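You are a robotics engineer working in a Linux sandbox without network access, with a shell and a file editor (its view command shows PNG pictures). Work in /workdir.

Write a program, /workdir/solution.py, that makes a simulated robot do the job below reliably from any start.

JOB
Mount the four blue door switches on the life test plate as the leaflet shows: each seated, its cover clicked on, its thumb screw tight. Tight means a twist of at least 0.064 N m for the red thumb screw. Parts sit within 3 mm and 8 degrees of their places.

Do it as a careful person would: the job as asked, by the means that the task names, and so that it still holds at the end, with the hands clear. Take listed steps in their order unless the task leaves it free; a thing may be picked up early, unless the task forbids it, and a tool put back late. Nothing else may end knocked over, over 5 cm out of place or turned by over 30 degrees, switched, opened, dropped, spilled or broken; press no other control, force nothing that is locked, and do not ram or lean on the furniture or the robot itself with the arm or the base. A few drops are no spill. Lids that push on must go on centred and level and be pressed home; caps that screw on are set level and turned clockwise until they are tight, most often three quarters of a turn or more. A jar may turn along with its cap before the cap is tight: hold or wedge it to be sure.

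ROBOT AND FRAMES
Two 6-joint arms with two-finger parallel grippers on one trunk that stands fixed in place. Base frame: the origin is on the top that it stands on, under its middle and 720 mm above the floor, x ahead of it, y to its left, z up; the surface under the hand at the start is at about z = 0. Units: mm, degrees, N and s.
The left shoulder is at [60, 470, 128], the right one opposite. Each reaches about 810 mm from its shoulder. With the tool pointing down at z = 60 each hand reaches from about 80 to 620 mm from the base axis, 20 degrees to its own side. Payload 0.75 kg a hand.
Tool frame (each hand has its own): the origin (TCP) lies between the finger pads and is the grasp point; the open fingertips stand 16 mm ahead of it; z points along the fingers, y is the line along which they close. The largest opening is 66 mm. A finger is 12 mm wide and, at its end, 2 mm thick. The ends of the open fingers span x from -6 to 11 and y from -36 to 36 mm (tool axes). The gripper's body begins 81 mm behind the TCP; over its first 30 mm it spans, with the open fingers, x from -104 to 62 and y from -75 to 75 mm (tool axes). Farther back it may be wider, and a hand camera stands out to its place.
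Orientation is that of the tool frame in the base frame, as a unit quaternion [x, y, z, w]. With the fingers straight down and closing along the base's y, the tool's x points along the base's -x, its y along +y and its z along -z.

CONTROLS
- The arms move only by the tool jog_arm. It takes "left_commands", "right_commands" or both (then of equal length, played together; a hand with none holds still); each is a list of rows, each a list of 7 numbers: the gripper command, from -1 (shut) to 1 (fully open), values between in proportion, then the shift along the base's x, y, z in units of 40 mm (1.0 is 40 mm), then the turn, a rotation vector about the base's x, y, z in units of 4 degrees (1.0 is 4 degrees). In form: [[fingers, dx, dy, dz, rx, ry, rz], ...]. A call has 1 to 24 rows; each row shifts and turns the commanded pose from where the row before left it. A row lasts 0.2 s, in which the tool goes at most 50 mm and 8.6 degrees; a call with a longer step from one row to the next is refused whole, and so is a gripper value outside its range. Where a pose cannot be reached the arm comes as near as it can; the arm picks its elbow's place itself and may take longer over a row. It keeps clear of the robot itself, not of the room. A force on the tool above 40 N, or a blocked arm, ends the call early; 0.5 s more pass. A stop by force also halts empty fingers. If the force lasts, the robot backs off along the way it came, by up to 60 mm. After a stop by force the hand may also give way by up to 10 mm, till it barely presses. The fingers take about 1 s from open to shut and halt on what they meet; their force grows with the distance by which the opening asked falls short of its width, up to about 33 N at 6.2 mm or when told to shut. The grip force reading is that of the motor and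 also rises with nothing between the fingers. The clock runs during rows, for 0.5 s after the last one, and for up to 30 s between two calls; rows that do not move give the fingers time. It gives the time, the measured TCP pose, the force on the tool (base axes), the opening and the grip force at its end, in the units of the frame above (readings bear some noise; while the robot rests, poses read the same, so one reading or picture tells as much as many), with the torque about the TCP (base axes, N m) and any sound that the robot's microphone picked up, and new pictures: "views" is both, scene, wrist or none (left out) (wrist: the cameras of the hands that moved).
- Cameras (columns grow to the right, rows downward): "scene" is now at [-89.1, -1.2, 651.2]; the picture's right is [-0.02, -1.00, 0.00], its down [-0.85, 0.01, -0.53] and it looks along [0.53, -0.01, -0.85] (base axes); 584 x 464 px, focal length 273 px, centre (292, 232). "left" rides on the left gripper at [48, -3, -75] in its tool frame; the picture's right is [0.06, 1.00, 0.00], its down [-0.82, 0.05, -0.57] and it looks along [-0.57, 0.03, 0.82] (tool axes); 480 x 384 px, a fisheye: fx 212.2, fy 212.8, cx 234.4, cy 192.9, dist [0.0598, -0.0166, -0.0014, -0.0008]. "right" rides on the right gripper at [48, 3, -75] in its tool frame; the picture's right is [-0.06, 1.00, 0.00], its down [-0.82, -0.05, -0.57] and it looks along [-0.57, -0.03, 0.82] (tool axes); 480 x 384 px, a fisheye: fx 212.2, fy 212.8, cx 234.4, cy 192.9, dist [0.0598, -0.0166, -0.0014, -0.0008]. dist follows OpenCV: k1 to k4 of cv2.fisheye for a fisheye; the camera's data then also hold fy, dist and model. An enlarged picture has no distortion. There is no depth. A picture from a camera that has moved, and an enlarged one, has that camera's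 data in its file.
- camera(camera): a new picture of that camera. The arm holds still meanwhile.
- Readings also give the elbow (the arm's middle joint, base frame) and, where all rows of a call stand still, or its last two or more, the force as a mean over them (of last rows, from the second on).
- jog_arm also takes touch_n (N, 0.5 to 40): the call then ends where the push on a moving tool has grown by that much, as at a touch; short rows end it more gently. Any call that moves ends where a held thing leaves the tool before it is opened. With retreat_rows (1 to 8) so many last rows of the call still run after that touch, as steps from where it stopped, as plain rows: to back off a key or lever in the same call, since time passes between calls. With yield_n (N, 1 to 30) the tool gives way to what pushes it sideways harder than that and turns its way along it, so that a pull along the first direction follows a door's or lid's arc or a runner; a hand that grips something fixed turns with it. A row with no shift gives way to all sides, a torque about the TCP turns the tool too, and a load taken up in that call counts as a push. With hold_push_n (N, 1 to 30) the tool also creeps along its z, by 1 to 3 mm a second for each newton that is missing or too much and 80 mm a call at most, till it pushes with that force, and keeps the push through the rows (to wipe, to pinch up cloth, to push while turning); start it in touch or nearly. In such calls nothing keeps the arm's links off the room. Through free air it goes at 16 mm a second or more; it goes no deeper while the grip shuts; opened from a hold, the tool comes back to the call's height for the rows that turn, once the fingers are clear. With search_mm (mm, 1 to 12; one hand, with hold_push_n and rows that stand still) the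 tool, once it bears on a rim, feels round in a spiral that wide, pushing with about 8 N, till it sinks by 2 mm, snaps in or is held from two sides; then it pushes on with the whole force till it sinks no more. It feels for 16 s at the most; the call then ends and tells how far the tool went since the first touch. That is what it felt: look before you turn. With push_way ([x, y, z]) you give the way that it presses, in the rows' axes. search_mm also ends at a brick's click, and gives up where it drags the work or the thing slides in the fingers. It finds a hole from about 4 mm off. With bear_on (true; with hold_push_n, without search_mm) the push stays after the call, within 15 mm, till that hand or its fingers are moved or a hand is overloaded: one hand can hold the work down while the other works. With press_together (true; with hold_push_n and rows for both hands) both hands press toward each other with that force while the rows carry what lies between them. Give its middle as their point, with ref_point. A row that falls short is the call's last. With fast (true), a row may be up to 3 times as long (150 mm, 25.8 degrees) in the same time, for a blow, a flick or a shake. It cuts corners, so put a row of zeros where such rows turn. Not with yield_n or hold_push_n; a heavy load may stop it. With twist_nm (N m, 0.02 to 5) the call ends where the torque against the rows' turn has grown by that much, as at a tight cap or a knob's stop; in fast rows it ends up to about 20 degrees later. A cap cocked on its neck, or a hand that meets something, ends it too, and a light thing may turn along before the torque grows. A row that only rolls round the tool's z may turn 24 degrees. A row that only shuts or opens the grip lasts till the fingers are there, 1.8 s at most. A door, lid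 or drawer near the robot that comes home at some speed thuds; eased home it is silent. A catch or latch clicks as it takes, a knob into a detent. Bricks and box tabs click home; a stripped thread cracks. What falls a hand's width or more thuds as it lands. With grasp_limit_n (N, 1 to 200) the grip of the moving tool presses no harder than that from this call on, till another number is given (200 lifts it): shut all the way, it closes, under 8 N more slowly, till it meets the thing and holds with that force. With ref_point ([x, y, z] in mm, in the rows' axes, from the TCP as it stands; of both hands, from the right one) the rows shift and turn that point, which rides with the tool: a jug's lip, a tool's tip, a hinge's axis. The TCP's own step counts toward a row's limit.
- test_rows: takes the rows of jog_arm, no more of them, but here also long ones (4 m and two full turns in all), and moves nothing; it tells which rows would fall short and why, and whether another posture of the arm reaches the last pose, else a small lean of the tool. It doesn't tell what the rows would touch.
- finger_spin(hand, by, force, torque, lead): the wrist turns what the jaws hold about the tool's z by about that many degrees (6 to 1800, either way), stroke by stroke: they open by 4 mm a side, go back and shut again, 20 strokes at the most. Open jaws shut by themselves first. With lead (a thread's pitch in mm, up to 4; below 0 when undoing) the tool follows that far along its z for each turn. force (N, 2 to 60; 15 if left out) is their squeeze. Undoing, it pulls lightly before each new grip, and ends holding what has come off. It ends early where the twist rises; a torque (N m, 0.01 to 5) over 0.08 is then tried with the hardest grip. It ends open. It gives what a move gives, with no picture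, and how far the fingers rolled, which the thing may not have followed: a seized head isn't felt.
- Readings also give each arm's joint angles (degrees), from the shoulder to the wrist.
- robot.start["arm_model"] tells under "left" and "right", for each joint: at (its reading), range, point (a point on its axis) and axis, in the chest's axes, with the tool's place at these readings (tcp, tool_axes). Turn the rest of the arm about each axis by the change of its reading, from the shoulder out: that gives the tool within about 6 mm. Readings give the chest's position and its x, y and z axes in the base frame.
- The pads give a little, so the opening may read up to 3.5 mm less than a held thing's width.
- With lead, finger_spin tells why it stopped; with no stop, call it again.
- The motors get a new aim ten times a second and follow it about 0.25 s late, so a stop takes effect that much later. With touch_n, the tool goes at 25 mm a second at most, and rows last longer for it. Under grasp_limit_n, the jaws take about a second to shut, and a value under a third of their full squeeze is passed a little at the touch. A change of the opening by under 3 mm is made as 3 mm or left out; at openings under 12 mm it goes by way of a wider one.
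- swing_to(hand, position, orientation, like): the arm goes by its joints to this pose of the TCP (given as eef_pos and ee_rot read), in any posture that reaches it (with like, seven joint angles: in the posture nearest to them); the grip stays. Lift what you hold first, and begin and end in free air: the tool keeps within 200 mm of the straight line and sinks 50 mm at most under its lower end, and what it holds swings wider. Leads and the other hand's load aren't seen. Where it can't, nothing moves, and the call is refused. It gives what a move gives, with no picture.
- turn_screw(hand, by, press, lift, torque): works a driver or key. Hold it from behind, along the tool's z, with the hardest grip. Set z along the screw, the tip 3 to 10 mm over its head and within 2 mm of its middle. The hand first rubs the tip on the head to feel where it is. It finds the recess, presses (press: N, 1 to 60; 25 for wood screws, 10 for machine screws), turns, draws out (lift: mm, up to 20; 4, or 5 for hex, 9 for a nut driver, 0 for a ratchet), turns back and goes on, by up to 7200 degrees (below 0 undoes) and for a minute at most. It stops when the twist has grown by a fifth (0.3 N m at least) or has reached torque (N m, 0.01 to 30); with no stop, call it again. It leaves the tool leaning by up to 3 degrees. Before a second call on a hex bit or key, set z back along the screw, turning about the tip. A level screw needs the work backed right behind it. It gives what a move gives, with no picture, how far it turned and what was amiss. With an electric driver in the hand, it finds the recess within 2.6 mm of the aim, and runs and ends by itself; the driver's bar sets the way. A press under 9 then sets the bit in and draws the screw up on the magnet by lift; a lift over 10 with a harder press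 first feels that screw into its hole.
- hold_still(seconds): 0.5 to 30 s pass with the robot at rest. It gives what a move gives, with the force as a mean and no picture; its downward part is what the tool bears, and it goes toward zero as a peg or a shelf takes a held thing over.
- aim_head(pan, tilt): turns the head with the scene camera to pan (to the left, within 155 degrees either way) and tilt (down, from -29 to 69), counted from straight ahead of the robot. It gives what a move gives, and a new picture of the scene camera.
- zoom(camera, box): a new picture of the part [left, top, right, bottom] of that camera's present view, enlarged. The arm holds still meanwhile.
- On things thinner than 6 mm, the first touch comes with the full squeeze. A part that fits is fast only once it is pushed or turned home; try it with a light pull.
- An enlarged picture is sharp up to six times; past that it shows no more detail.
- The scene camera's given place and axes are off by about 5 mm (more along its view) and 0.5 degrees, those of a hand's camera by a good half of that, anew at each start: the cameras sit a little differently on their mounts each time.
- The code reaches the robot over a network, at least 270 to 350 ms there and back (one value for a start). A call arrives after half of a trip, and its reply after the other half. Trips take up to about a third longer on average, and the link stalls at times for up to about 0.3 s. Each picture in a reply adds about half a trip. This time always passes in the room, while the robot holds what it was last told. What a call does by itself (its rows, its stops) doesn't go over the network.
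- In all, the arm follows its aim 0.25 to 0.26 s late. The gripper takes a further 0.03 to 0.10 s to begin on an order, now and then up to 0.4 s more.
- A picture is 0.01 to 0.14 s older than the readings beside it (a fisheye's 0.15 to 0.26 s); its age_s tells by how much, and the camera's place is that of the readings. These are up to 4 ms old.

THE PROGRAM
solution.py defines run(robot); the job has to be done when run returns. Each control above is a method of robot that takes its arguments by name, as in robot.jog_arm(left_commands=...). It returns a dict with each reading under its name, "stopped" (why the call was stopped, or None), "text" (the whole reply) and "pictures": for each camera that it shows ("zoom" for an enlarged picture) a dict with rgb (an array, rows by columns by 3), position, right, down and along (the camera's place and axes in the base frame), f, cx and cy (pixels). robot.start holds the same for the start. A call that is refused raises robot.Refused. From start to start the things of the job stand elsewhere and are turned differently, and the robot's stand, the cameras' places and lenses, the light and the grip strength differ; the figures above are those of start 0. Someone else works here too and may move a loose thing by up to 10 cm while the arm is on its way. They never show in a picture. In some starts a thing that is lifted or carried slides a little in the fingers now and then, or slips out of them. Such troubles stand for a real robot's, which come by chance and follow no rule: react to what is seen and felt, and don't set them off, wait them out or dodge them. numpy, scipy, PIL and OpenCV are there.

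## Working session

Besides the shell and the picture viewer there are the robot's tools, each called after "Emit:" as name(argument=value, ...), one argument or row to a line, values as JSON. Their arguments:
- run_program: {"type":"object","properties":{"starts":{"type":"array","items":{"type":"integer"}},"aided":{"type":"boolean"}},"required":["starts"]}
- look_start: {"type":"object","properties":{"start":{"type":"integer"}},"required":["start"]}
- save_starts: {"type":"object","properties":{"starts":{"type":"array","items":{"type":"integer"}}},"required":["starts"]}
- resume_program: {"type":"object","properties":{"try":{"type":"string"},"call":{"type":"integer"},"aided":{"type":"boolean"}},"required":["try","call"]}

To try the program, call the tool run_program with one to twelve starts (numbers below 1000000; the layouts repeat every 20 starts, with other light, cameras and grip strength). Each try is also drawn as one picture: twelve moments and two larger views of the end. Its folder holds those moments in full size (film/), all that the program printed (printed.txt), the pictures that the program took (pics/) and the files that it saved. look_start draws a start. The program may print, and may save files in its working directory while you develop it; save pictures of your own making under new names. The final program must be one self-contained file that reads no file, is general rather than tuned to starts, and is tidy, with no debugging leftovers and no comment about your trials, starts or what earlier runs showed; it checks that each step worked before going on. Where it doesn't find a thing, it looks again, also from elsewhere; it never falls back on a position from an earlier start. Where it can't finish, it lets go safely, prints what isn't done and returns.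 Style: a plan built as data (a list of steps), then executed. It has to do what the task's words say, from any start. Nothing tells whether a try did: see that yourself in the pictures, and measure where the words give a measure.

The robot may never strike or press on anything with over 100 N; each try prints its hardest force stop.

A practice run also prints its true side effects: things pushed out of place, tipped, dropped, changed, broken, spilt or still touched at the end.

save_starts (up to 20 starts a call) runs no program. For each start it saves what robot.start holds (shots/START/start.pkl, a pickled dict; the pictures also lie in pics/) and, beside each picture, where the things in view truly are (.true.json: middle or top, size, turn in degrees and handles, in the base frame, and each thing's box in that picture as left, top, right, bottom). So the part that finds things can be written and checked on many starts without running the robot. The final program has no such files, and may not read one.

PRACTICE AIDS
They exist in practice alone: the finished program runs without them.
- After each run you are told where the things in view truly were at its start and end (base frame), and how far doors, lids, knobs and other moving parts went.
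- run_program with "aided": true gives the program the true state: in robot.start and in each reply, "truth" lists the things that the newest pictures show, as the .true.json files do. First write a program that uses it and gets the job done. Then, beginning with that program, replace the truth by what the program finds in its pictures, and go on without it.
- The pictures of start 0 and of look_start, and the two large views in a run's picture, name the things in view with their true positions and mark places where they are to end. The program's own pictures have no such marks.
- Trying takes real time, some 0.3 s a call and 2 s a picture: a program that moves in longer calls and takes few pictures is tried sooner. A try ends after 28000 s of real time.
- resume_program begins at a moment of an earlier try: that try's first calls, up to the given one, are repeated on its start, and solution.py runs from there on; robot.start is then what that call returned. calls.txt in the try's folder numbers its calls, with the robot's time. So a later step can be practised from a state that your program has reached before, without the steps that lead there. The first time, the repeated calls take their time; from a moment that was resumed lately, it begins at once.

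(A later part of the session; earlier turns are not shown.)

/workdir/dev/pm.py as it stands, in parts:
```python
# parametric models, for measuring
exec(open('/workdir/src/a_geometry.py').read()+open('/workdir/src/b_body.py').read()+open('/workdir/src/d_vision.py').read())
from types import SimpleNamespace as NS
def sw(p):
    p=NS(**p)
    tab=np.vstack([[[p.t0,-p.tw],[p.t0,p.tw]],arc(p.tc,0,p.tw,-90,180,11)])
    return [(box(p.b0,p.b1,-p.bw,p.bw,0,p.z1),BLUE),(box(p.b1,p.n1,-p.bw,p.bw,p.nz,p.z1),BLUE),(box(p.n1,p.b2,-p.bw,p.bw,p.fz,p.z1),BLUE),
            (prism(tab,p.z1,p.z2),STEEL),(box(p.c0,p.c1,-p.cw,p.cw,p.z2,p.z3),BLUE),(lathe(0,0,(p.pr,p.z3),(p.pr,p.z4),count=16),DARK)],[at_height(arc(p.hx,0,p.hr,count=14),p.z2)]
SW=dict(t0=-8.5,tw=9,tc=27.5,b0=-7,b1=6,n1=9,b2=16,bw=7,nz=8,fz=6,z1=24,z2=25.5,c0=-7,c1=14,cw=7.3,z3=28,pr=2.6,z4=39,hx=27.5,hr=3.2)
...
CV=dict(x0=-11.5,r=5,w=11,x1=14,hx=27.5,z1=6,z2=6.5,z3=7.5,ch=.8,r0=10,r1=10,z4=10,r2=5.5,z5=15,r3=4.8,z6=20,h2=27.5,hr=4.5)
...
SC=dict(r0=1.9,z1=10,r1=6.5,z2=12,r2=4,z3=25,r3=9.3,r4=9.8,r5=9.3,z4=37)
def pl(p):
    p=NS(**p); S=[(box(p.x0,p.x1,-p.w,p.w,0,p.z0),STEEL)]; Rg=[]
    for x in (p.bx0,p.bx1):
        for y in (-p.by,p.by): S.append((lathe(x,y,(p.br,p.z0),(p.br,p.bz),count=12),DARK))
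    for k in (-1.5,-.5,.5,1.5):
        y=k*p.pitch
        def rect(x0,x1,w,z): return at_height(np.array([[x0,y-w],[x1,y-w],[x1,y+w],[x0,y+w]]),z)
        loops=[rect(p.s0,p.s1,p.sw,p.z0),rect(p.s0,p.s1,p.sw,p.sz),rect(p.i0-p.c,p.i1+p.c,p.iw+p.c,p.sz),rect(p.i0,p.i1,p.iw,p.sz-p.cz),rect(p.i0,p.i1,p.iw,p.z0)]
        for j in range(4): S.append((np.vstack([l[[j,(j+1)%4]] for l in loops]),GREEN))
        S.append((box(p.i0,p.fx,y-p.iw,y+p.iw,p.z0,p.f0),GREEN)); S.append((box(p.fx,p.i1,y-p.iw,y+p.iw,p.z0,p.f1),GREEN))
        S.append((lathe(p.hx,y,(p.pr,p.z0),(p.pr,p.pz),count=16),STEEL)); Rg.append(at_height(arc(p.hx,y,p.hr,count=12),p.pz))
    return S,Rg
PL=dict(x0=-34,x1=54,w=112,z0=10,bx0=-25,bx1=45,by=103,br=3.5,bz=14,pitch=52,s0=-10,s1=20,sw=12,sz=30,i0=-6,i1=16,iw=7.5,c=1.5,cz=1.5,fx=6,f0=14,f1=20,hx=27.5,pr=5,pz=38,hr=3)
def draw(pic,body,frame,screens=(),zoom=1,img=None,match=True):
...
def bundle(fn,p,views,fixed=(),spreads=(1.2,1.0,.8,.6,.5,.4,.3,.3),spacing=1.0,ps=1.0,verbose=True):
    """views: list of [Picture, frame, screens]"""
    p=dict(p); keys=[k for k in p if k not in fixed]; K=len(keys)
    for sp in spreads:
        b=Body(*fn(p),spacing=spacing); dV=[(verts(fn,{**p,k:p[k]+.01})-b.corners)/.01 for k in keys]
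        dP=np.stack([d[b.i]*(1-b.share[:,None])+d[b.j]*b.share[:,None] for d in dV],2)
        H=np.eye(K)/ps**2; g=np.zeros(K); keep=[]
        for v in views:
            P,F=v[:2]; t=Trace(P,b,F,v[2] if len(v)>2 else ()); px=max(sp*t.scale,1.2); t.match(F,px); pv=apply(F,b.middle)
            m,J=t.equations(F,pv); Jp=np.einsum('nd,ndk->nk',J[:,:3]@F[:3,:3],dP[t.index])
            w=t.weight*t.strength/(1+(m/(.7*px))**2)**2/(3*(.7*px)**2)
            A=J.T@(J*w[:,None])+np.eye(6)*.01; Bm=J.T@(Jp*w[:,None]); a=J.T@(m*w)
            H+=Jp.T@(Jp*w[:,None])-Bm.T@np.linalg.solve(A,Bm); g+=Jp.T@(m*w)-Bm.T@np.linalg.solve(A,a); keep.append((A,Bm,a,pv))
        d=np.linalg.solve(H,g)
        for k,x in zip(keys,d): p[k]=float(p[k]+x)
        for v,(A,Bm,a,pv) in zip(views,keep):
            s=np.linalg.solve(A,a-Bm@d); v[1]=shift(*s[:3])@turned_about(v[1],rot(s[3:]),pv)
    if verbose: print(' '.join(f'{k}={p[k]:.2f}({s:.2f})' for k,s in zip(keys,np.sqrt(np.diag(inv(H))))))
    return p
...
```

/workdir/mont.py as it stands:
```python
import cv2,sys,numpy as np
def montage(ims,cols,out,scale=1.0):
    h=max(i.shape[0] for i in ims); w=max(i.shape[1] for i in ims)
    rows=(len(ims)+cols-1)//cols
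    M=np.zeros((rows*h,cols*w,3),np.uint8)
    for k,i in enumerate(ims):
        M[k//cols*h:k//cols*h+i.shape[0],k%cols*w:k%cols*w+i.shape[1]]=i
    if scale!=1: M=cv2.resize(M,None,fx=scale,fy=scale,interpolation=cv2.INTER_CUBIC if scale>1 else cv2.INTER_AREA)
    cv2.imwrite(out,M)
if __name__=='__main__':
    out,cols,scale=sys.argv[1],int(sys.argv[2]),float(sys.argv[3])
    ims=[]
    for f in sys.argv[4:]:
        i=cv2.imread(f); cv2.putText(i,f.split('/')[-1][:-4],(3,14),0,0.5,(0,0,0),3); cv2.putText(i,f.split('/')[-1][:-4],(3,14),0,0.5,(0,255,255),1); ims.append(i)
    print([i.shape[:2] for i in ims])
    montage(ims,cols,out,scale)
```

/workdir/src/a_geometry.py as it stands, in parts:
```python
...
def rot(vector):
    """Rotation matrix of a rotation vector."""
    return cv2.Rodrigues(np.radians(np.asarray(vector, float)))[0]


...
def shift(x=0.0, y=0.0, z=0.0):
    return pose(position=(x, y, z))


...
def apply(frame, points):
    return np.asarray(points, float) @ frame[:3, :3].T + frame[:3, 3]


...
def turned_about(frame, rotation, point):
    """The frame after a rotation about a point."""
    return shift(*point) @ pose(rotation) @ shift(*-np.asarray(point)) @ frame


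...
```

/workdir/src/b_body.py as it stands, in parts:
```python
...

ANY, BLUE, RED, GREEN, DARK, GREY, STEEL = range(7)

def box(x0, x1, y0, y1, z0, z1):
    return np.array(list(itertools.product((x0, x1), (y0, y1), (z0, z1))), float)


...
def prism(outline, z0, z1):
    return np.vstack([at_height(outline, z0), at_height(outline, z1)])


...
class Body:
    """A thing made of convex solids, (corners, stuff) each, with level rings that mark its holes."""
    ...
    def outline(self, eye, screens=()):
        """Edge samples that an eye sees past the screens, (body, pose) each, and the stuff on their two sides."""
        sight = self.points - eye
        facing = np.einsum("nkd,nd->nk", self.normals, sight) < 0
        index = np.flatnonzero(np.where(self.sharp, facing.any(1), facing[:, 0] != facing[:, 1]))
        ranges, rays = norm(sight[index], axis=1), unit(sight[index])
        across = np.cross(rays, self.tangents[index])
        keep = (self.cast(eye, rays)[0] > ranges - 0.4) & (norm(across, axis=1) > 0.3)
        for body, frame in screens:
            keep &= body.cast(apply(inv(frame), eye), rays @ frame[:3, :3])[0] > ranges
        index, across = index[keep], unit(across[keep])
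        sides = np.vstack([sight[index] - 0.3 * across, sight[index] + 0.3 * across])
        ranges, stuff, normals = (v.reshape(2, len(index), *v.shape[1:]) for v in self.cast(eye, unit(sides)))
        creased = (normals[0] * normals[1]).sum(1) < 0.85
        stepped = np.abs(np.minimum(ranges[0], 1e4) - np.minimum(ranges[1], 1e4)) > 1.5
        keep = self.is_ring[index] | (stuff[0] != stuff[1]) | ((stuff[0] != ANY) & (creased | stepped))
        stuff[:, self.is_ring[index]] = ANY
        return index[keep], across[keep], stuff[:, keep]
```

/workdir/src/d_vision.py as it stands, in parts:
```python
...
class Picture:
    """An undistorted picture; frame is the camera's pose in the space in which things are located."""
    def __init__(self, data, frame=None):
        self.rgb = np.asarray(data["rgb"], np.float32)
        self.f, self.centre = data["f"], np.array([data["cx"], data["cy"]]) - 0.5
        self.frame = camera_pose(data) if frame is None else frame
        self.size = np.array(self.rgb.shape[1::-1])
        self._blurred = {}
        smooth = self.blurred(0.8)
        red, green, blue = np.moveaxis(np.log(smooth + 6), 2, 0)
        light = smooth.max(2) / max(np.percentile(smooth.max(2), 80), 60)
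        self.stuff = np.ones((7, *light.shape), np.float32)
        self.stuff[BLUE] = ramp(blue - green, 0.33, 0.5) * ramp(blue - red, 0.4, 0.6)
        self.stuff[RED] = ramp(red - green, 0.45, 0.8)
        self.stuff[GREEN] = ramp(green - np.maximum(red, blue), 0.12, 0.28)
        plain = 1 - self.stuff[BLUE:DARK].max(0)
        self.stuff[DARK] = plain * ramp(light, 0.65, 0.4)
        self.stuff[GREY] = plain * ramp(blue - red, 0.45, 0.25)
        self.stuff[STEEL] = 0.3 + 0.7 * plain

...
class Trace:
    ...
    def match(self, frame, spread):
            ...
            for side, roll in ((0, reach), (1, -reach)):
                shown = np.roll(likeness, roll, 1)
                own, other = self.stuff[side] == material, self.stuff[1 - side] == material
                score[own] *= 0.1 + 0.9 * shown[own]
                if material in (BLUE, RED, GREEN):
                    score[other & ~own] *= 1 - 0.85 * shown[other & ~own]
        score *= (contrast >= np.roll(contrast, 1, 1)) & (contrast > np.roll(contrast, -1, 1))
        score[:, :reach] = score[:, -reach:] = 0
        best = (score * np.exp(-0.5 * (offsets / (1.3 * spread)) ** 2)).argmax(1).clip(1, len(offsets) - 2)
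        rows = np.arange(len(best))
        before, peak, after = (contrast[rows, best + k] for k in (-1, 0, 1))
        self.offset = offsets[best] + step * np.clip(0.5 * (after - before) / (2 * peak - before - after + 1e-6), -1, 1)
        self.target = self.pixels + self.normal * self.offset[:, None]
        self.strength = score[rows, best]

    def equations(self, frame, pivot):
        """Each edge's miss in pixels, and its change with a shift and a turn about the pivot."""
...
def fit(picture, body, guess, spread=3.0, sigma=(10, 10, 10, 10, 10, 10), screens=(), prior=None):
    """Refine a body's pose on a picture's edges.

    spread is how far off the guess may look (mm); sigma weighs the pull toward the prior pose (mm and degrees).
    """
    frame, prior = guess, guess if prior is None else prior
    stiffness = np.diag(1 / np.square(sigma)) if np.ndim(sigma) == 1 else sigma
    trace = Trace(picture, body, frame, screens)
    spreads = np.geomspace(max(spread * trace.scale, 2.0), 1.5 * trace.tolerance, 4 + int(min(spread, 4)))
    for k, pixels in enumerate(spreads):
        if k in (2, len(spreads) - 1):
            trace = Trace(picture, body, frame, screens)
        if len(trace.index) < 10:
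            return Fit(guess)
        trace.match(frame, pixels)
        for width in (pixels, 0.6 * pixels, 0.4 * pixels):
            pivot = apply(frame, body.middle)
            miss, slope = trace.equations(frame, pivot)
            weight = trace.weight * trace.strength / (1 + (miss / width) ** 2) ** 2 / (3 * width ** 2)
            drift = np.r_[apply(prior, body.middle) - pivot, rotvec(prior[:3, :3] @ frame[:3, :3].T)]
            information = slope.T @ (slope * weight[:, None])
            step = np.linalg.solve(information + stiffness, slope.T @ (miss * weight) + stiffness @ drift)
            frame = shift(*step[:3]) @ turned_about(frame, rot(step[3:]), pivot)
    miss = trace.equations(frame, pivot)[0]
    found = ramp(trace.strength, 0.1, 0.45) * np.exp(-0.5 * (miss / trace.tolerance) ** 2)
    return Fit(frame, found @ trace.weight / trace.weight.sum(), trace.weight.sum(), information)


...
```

View /workdir/pics/a.png

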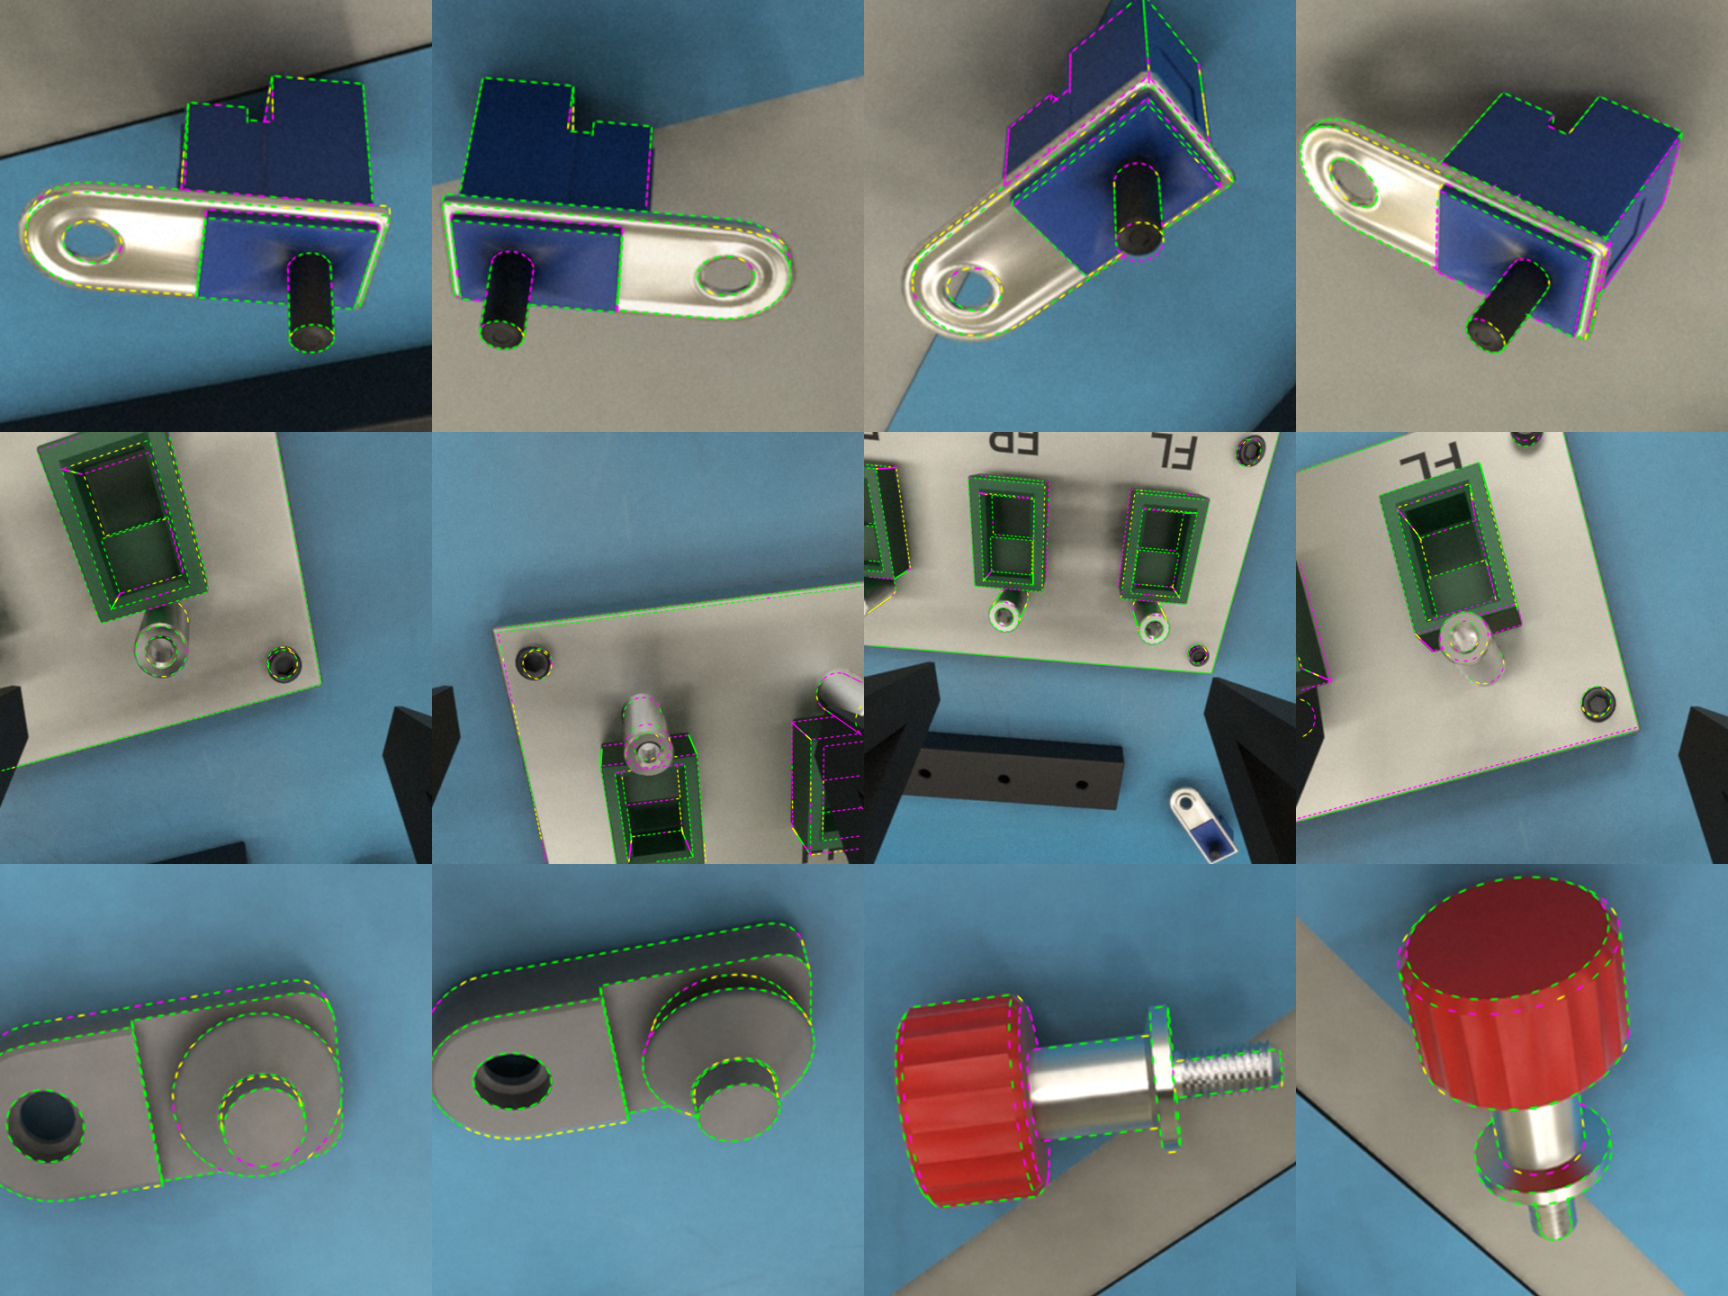

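```bash
cd /workdir; python3 - <<'E'
import cv2,numpy as np
from mont import montage
def c(n,x,y,s,g=1.0):
    i=cv2.imread(f'runs/008_start0/pics/{n:03d}_zoom.png')[y:y+s,x:x+s]
    i=(np.clip((i/255.)**g,0,1)*255).astype(np.uint8)
    return cv2.resize(i,(600,600),interpolation=cv2.INTER_CUBIC)
montage([c(72,20,0,290,.6),c(93,50,20,280,.6),c(102,120,250,140,.5),c(28,80,120,290,.7),c(51,80,120,300,.7),c(22,90,100,300,.7)],3,'pics/a.png')
E
```

```text
(no output)
```

View /workdir/pics/a.png

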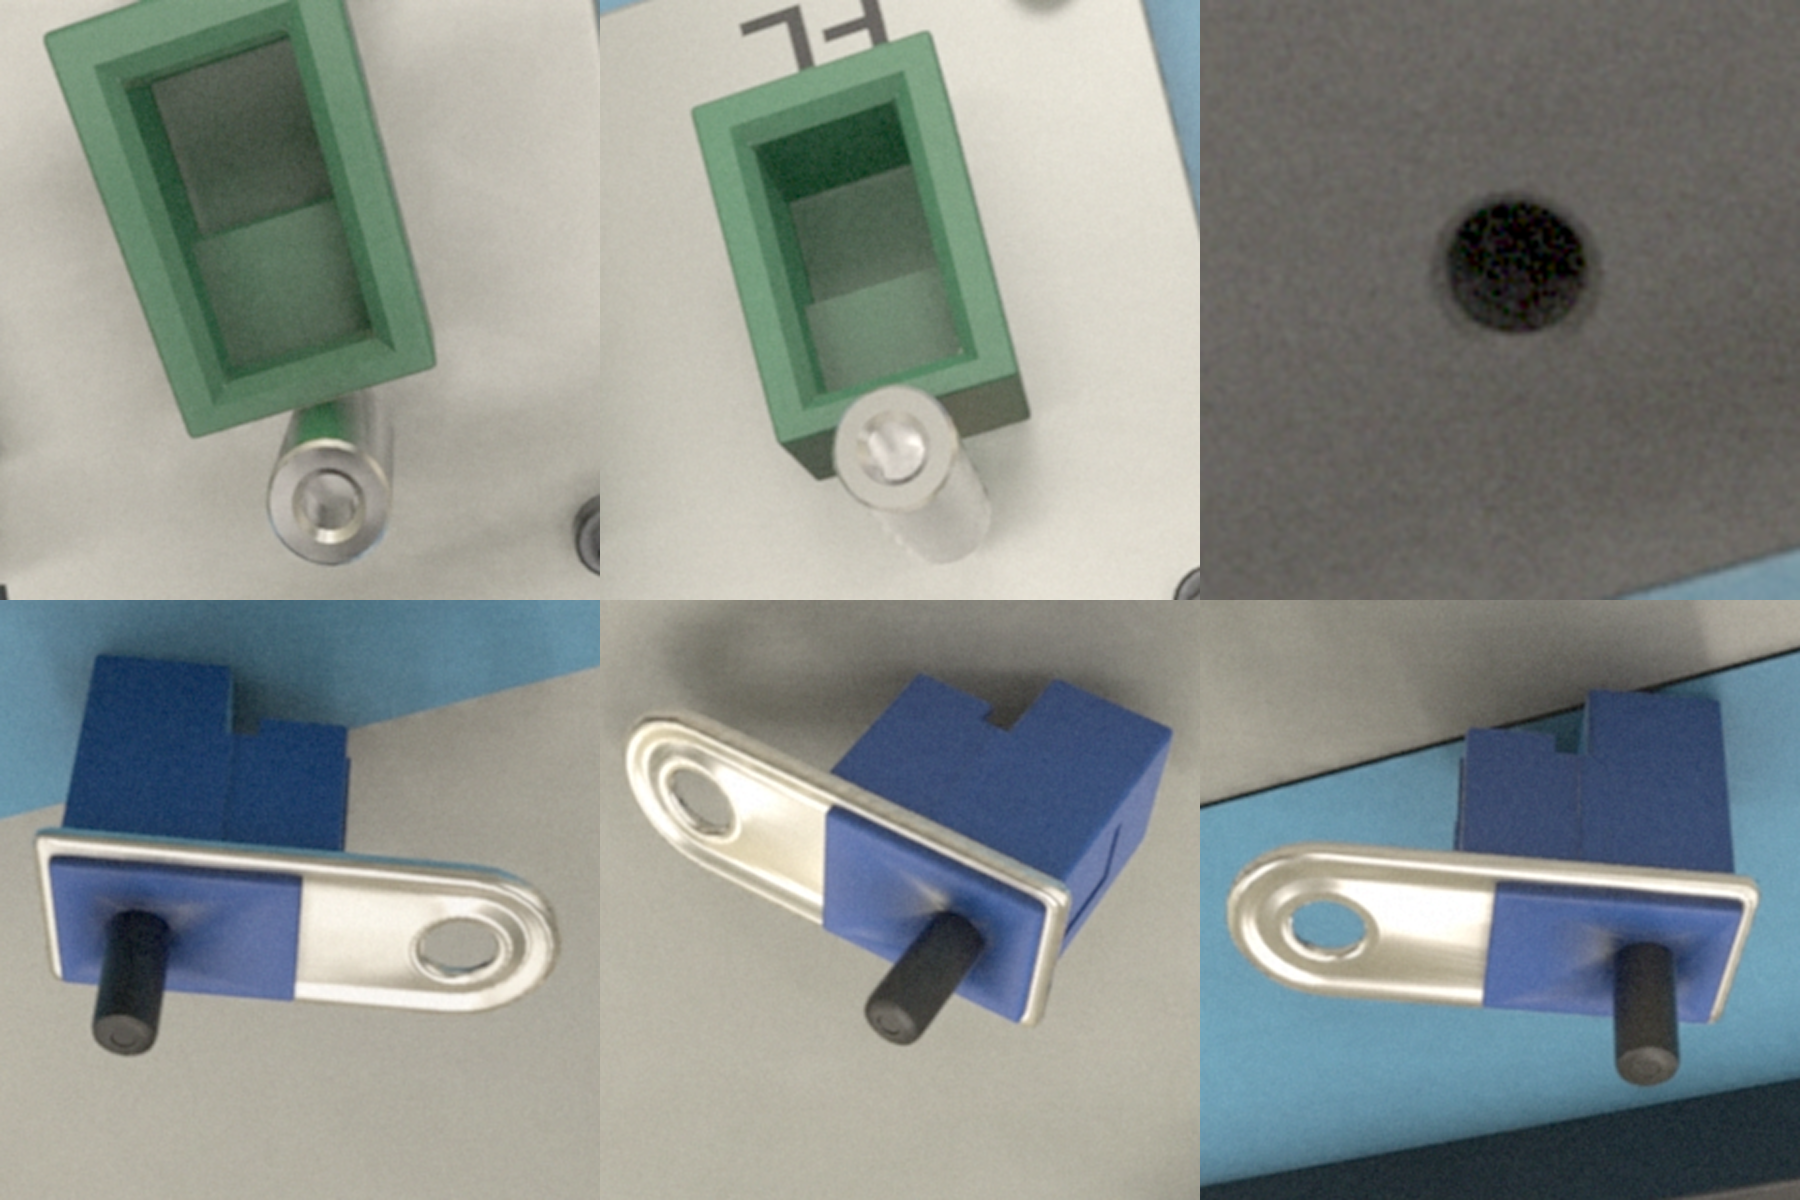

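```bash
cd /workdir; python3 - <<'E'
import re
def sub(f,a,b):
    s=open(f).read(); assert a in s,(f,a); open(f,'w').write(s.replace(a,b))
sub('src/b_body.py','ANY, BLUE, RED, GREEN, DARK, GREY, STEEL = range(7)','ANY, BLUE, RED, GREEN, DARK, GREY, STEEL, MIRROR = range(8)   # what a surface looks like')
sub('src/b_body.py','creased = (normals[0] * normals[1]).sum(1) < 0.85','creased = ((normals[0] * normals[1]).sum(1) < 0.85) & (stuff[0] != MIRROR)')
sub('src/b_body.py','np.minimum(ranges[1], 1e4)) > 1.5','np.minimum(ranges[1], 1e4)) > 2.5')
sub('src/d_vision.py','np.ones((7, *light','np.ones((8, *light')
sub('src/d_vision.py','self.stuff[STEEL] = 0.3','self.stuff[[STEEL, MIRROR]] = 0.3')
sub('src/d_vision.py','''        best = (score * np.exp(-0.5 * (offsets / (1.3 * spread)) ** 2)).argmax(1).clip(1, len(offsets) - 2)
''','''        odds = (score * np.exp(-0.5 * (offsets / (1.5 * spread)) ** 2)) ** 2
        best = odds.argmax(1).clip(1, len(offsets) - 2)
''')
sub('src/d_vision.py','''        self.strength = score[rows, best]
''','''        self.strength = score[rows, best]
        self.trust = self.weight * self.strength * (odds[rows, best] / (odds.sum(1) + 1e-9)) ** 2
''')
sub('src/d_vision.py','weight = trace.weight * trace.strength /','weight = trace.trust /')
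sub('src/d_vision.py','for width in (pixels, 0.6 * pixels, 0.4 * pixels):','for width in (1.5 * pixels, pixels, 0.7 * pixels):')
sub('dev/pm.py','w=t.weight*t.strength/(1+(m/(.7*px))**2)**2/(3*(.7*px)**2)','w=t.trust/(1+(m/(px))**2)**2/(3*(px)**2)')
sub('dev/pm.py','(prism(tab,p.z1,p.z2),STEEL),(box(p.c0,p.c1,-p.cw,p.cw,p.z2,p.z3),BLUE)','(prism(tab,p.z1,p.z2),MIRROR),(box(p.c0,p.c1,-p.cw,p.cw,p.z2,p.z3),BLUE)')
sub('dev/pm.py','S.append((box(p.i0,p.fx,y-p.iw,y+p.iw,p.z0,p.f0),GREEN)); ','S.append((box(p.i0,p.fx,y-p.iw,y+p.iw,p.z0-1,p.z0+.1),ANY)); ')
sub('dev/pm.py','(p.pr,p.pz),count=16),STEEL)','(p.pr,p.pz),count=16),MIRROR)')
sub('dev/pm.py','S.append((box(p.i0,p.fx,y-p.iw,y+p.iw,p.z0-1,p.z0+.1),ANY)); ','')
s=open('dev/pm.py').read()
s=re.sub(r'SW=dict.*','SW=dict(t0=-8.6,tw=8.8,tc=27.5,b0=-7,b1=5.4,n1=8.7,b2=16.5,bw=6.3,nz=9,fz=6.7,z1=25.2,z2=26.3,c0=-7.3,c1=13.75,cw=7.2,z3=27.85,pr=2.7,z4=39.2,hx=27.5,hr=3.7)',s)
s=re.sub(r'PL=dict.*','PL=dict(x0=-33.5,x1=53.3,w=111.4,z0=12,bx0=-24.6,bx1=44.6,by=102.75,br=4.2,bz=16,pitch=52,s0=-11.5,s1=20.8,sw=11.9,sz=28.2,i0=-7.5,i1=17,iw=7,c=1.5,cz=1.5,fx=6,f1=19,hx=27.5,pr=5.1,pz=38,hr=3.2)',s)
s=re.sub(r'CV=dict.*','CV=dict(x0=-10.9,r=4.5,w=11,x1=14,hx=27.2,z1=5.4,z2=6.4,z3=7.2,ch=.3,r0=9.4,r1=10.7,z4=9.3,r2=5.2,z5=14.7,r3=4.95,z6=18.6,h2=27.4,hr=5)',s)
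s=re.sub(r'SC=dict.*','SC=dict(r0=2,z1=10.6,r1=7.1,z2=12.3,r2=4.55,z3=24.9,r3=9.2,r4=10.1,r5=9.2,z4=37)',s)
open('dev/pm.py','w').write(s)
E
cat > dev/fit3.py <<'E'
import sys,pickle,time; sys.path.insert(0,'/workdir/dev'); sys.path.insert(0,'/workdir')
from pm import *
from mont import montage
res=pickle.load(open('/workdir/dev/fit2.pkl','rb')); rng=np.random.default_rng(0); ims={}
for n,fn,p,fixed in (('sw',sw,SW,('hx',)),('cover',cv,CV,('w',)),('screw',sc,SC,('z4',)),('socket',pl,PL,('pitch','hx','c','cz'))):
    b=Body(*fn(p),spacing=2 if n=='socket' else 1.5); V=[]
    def jig(F): return shift(*rng.normal(size=3)*1.5)@turned_about(F,rot(rng.normal(size=3)*(1 if n=='socket' else 3)),apply(F,b.middle))
    for d,F in res[n+'_views']:
        P=Picture(d); fs=[fit(P,b,jig(F),spread=2.5) for _ in range(5)]; f=max(fs,key=lambda f:f.quality); V.append([P,f.frame])
        print(n,np.round([g.quality for g in fs],2),np.round([norm(apply(g.frame,b.middle)-apply(f.frame,b.middle)) for g in fs],1))
    p=bundle(fn,p,V,fixed=fixed,spreads=(.8,.8,.6,.6,.5,.4,.4,.3,.3,.3)); res[n]=p; b=Body(*fn(p))
    q=[fit(P,b,F,spread=.7) for P,F in V]; print(n,np.round([f.quality for f in q],2))
    ims[n]=[draw(P,b,f.frame) for (P,F),f in zip(V,q)]
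    res[n+'_views']=[(d,f.frame) for (d,F),f in zip(res[n+'_views'],q)]
pickle.dump(res,open('/workdir/dev/fit3.pkl','wb'))
c=lambda i:cv2.resize(i[90:400,90:400],None,fx=1.55,fy=1.55,interpolation=cv2.INTER_CUBIC)
montage([c(i) for i in ims['sw'][3:6]+ims['sw'][8:9]]+ims['socket'][:3:2]+ims['socket'][7:8]+[ims['socket'][4]],4,'/workdir/pics/a.png',0.9)
E
OMP_NUM_THREADS=1 python3 dev/fit3.py
```

```text
sw [0.38 0.38 0.39 0.38 0.38] [0.3 0.  0.  0.2 0.1]
sw [0.68 0.66 0.67 0.67 0.67] [0.  0.2 0.2 0.1 0.1]
sw [0.72 0.71 0.72 0.71 0.72] [0. 0. 0. 0. 0.]
sw [0.67 0.66 0.66 0.65 0.66] [0.  0.  0.1 0.  0. ]
sw [0.7  0.7  0.69 0.69 0.69] [0.  0.  0.1 0.  0. ]
sw [0.5  0.49 0.5  0.49 0.49] [0.1 0.2 0.  0.  0.2]
sw [0.64 0.65 0.65 0.65 0.64] [0.2 0.  0.  0.  0.6]
sw [0.56 0.56 0.56 0.54 0.57] [0.9 1.2 1.2 0.7 0. ]
sw [0.63 0.64 0.64 0.64 0.64] [0. 0. 0. 0. 0.]
sw [0.6  0.58 0.59 0.59 0.59] [0.  0.1 0.  0.1 0.1]
sw [0.6  0.67 0.66 0.66 0.66] [0.4 0.  0.  0.2 0. ]
sw [0.64 0.64 0.64 0.64 0.64] [0.1 0.2 0.2 0.  0. ]
t0=-8.45(0.12) tw=8.52(0.05) tc=27.27(0.10) b0=-7.02(0.17) b1=5.35(0.22) n1=8.68(0.27) b2=16.39(0.14) bw=6.37(0.21) nz=9.17(0.35) fz=6.81(0.27) z1=25.06(0.33) z2=26.41(0.31) c0=-7.24(0.12) c1=13.72(0.07) cw=7.17(0.06) z3=27.97(0.32) pr=2.72(0.04) z4=39.31(0.37) hr=3.74(0.05)
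sw [0.44 0.77 0.7  0.66 0.72 0.49 0.75 0.66 0.63 0.58 0.78 0.64]
cover [0.87 0.88 0.88 0.88 0.87] [0. 0. 0. 0. 0.]
cover [0.75 0.75 0.75 0.74 0.75] [0. 0. 0. 0. 0.]
cover [0.8  0.81 0.82 0.81 0.8 ] [0.2 0.2 0.  0.1 0.1]
cover [0.81 0.81 0.81 0.81 0.81] [0. 0. 0. 0. 0.]
cover [0.81 0.81 0.81 0.5  0.81] [0.  0.  0.  9.4 0. ]
cover [0.85 0.85 0.85 0.85 0.85] [0. 0. 0. 0. 0.]
cover [0.83 0.83 0.83 0.83 0.83] [0. 0. 0. 0. 0.]
x0=-10.91(0.13) r=4.46(0.29) x1=13.96(0.14) hx=27.24(0.18) z1=5.45(0.20) z2=5.37(0.71) z3=7.18(0.18) ch=0.26(0.06) r0=9.30(0.22) r1=10.70(0.07) z4=9.42(0.22) r2=5.21(0.11) z5=14.69(0.25) r3=4.98(0.06) z6=18.52(0.22) h2=27.39(0.15) hr=4.98(0.05)
cover [0.89 0.75 0.83 0.81 0.82 0.85 0.85]
screw [0.77 0.77 0.78 0.78 0.78] [0.  0.1 0.  0.  0. ]
screw [0.58 0.63 0.65 0.62 0.63] [0.6 0.1 0.  0.1 0.1]
screw [0.79 0.79 0.8  0.79 0.79] [0.1 0.1 0.  0.1 0.1]
screw [0.77 0.77 0.77 0.76 0.76] [0. 0. 0. 0. 0.]
screw [0.62 0.6  0.6  0.61 0.6 ] [0.  0.2 0.2 0.1 0.2]
r0=1.75(0.10) z1=10.66(0.16) r1=7.14(0.11) z2=12.35(0.16) r2=4.57(0.09) z3=24.91(0.09) r3=9.20(0.18) r4=10.07(0.09) r5=9.16(0.19)
screw [0.77 0.64 0.79 0.78 0.63]
socket [0.69 0.68 0.7  0.71 0.69] [1.2 1.3 0.  0.  1.2]
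socket [0.51 0.5  0.5  0.57 0.57] [0.  0.  0.1 0.  0. ]
socket [0.43 0.45 0.45 0.44 0.41] [1.1 0.  0.  1.1 0.5]
socket [0.65 0.65 0.65 0.65 0.65] [0.1 0.1 0.  0.1 0.2]
socket [0.56 0.56 0.58 0.55 0.58] [0.2 0.2 0.  0.2 0. ]
socket [0.51 0.51 0.51 0.51 0.51] [0.  0.1 0.  0.  0.1]
socket [0.72 0.72 0.72 0.72 0.72] [0. 0. 0. 0. 0.]
socket [0.66 0.66 0.66 0.66 0.66] [0. 0. 0. 0. 0.]
socket [0.51 0.51 0.51 0.51 0.51] [0. 0. 0. 0. 0.]
socket [0.65 0.65 0.65 0.65 0.65] [0. 0. 0. 0. 0.]
socket [0.73 0.73 0.73 0.73 0.73] [0. 0. 0. 0. 0.]
socket [0.67 0.67 0.67 0.67 0.67] [0. 0. 0. 0. 0.]
socket [0.63 0.63 0.63 0.63 0.63] [0. 0. 0. 0. 0.]
x0=-33.58(0.08) x1=53.02(0.09) w=111.23(0.06) z0=11.69(0.20) bx0=-25.07(0.09) bx1=44.81(0.09) by=102.97(0.07) br=4.08(0.04) bz=15.88(0.27) s0=-11.68(0.06) s1=20.75(0.05) sw=11.88(0.02) sz=27.81(0.21) i0=-7.32(0.06) i1=17.14(0.06) iw=7.15(0.02) fx=5.87(0.08) f1=19.67(0.25) pr=5.17(0.03) pz=38.18(0.24) hr=3.26(0.04)
socket [0.81 0.59 0.46 0.74 0.61 0.59 0.77 0.72 0.59 0.72 0.79 0.74 0.69]
```

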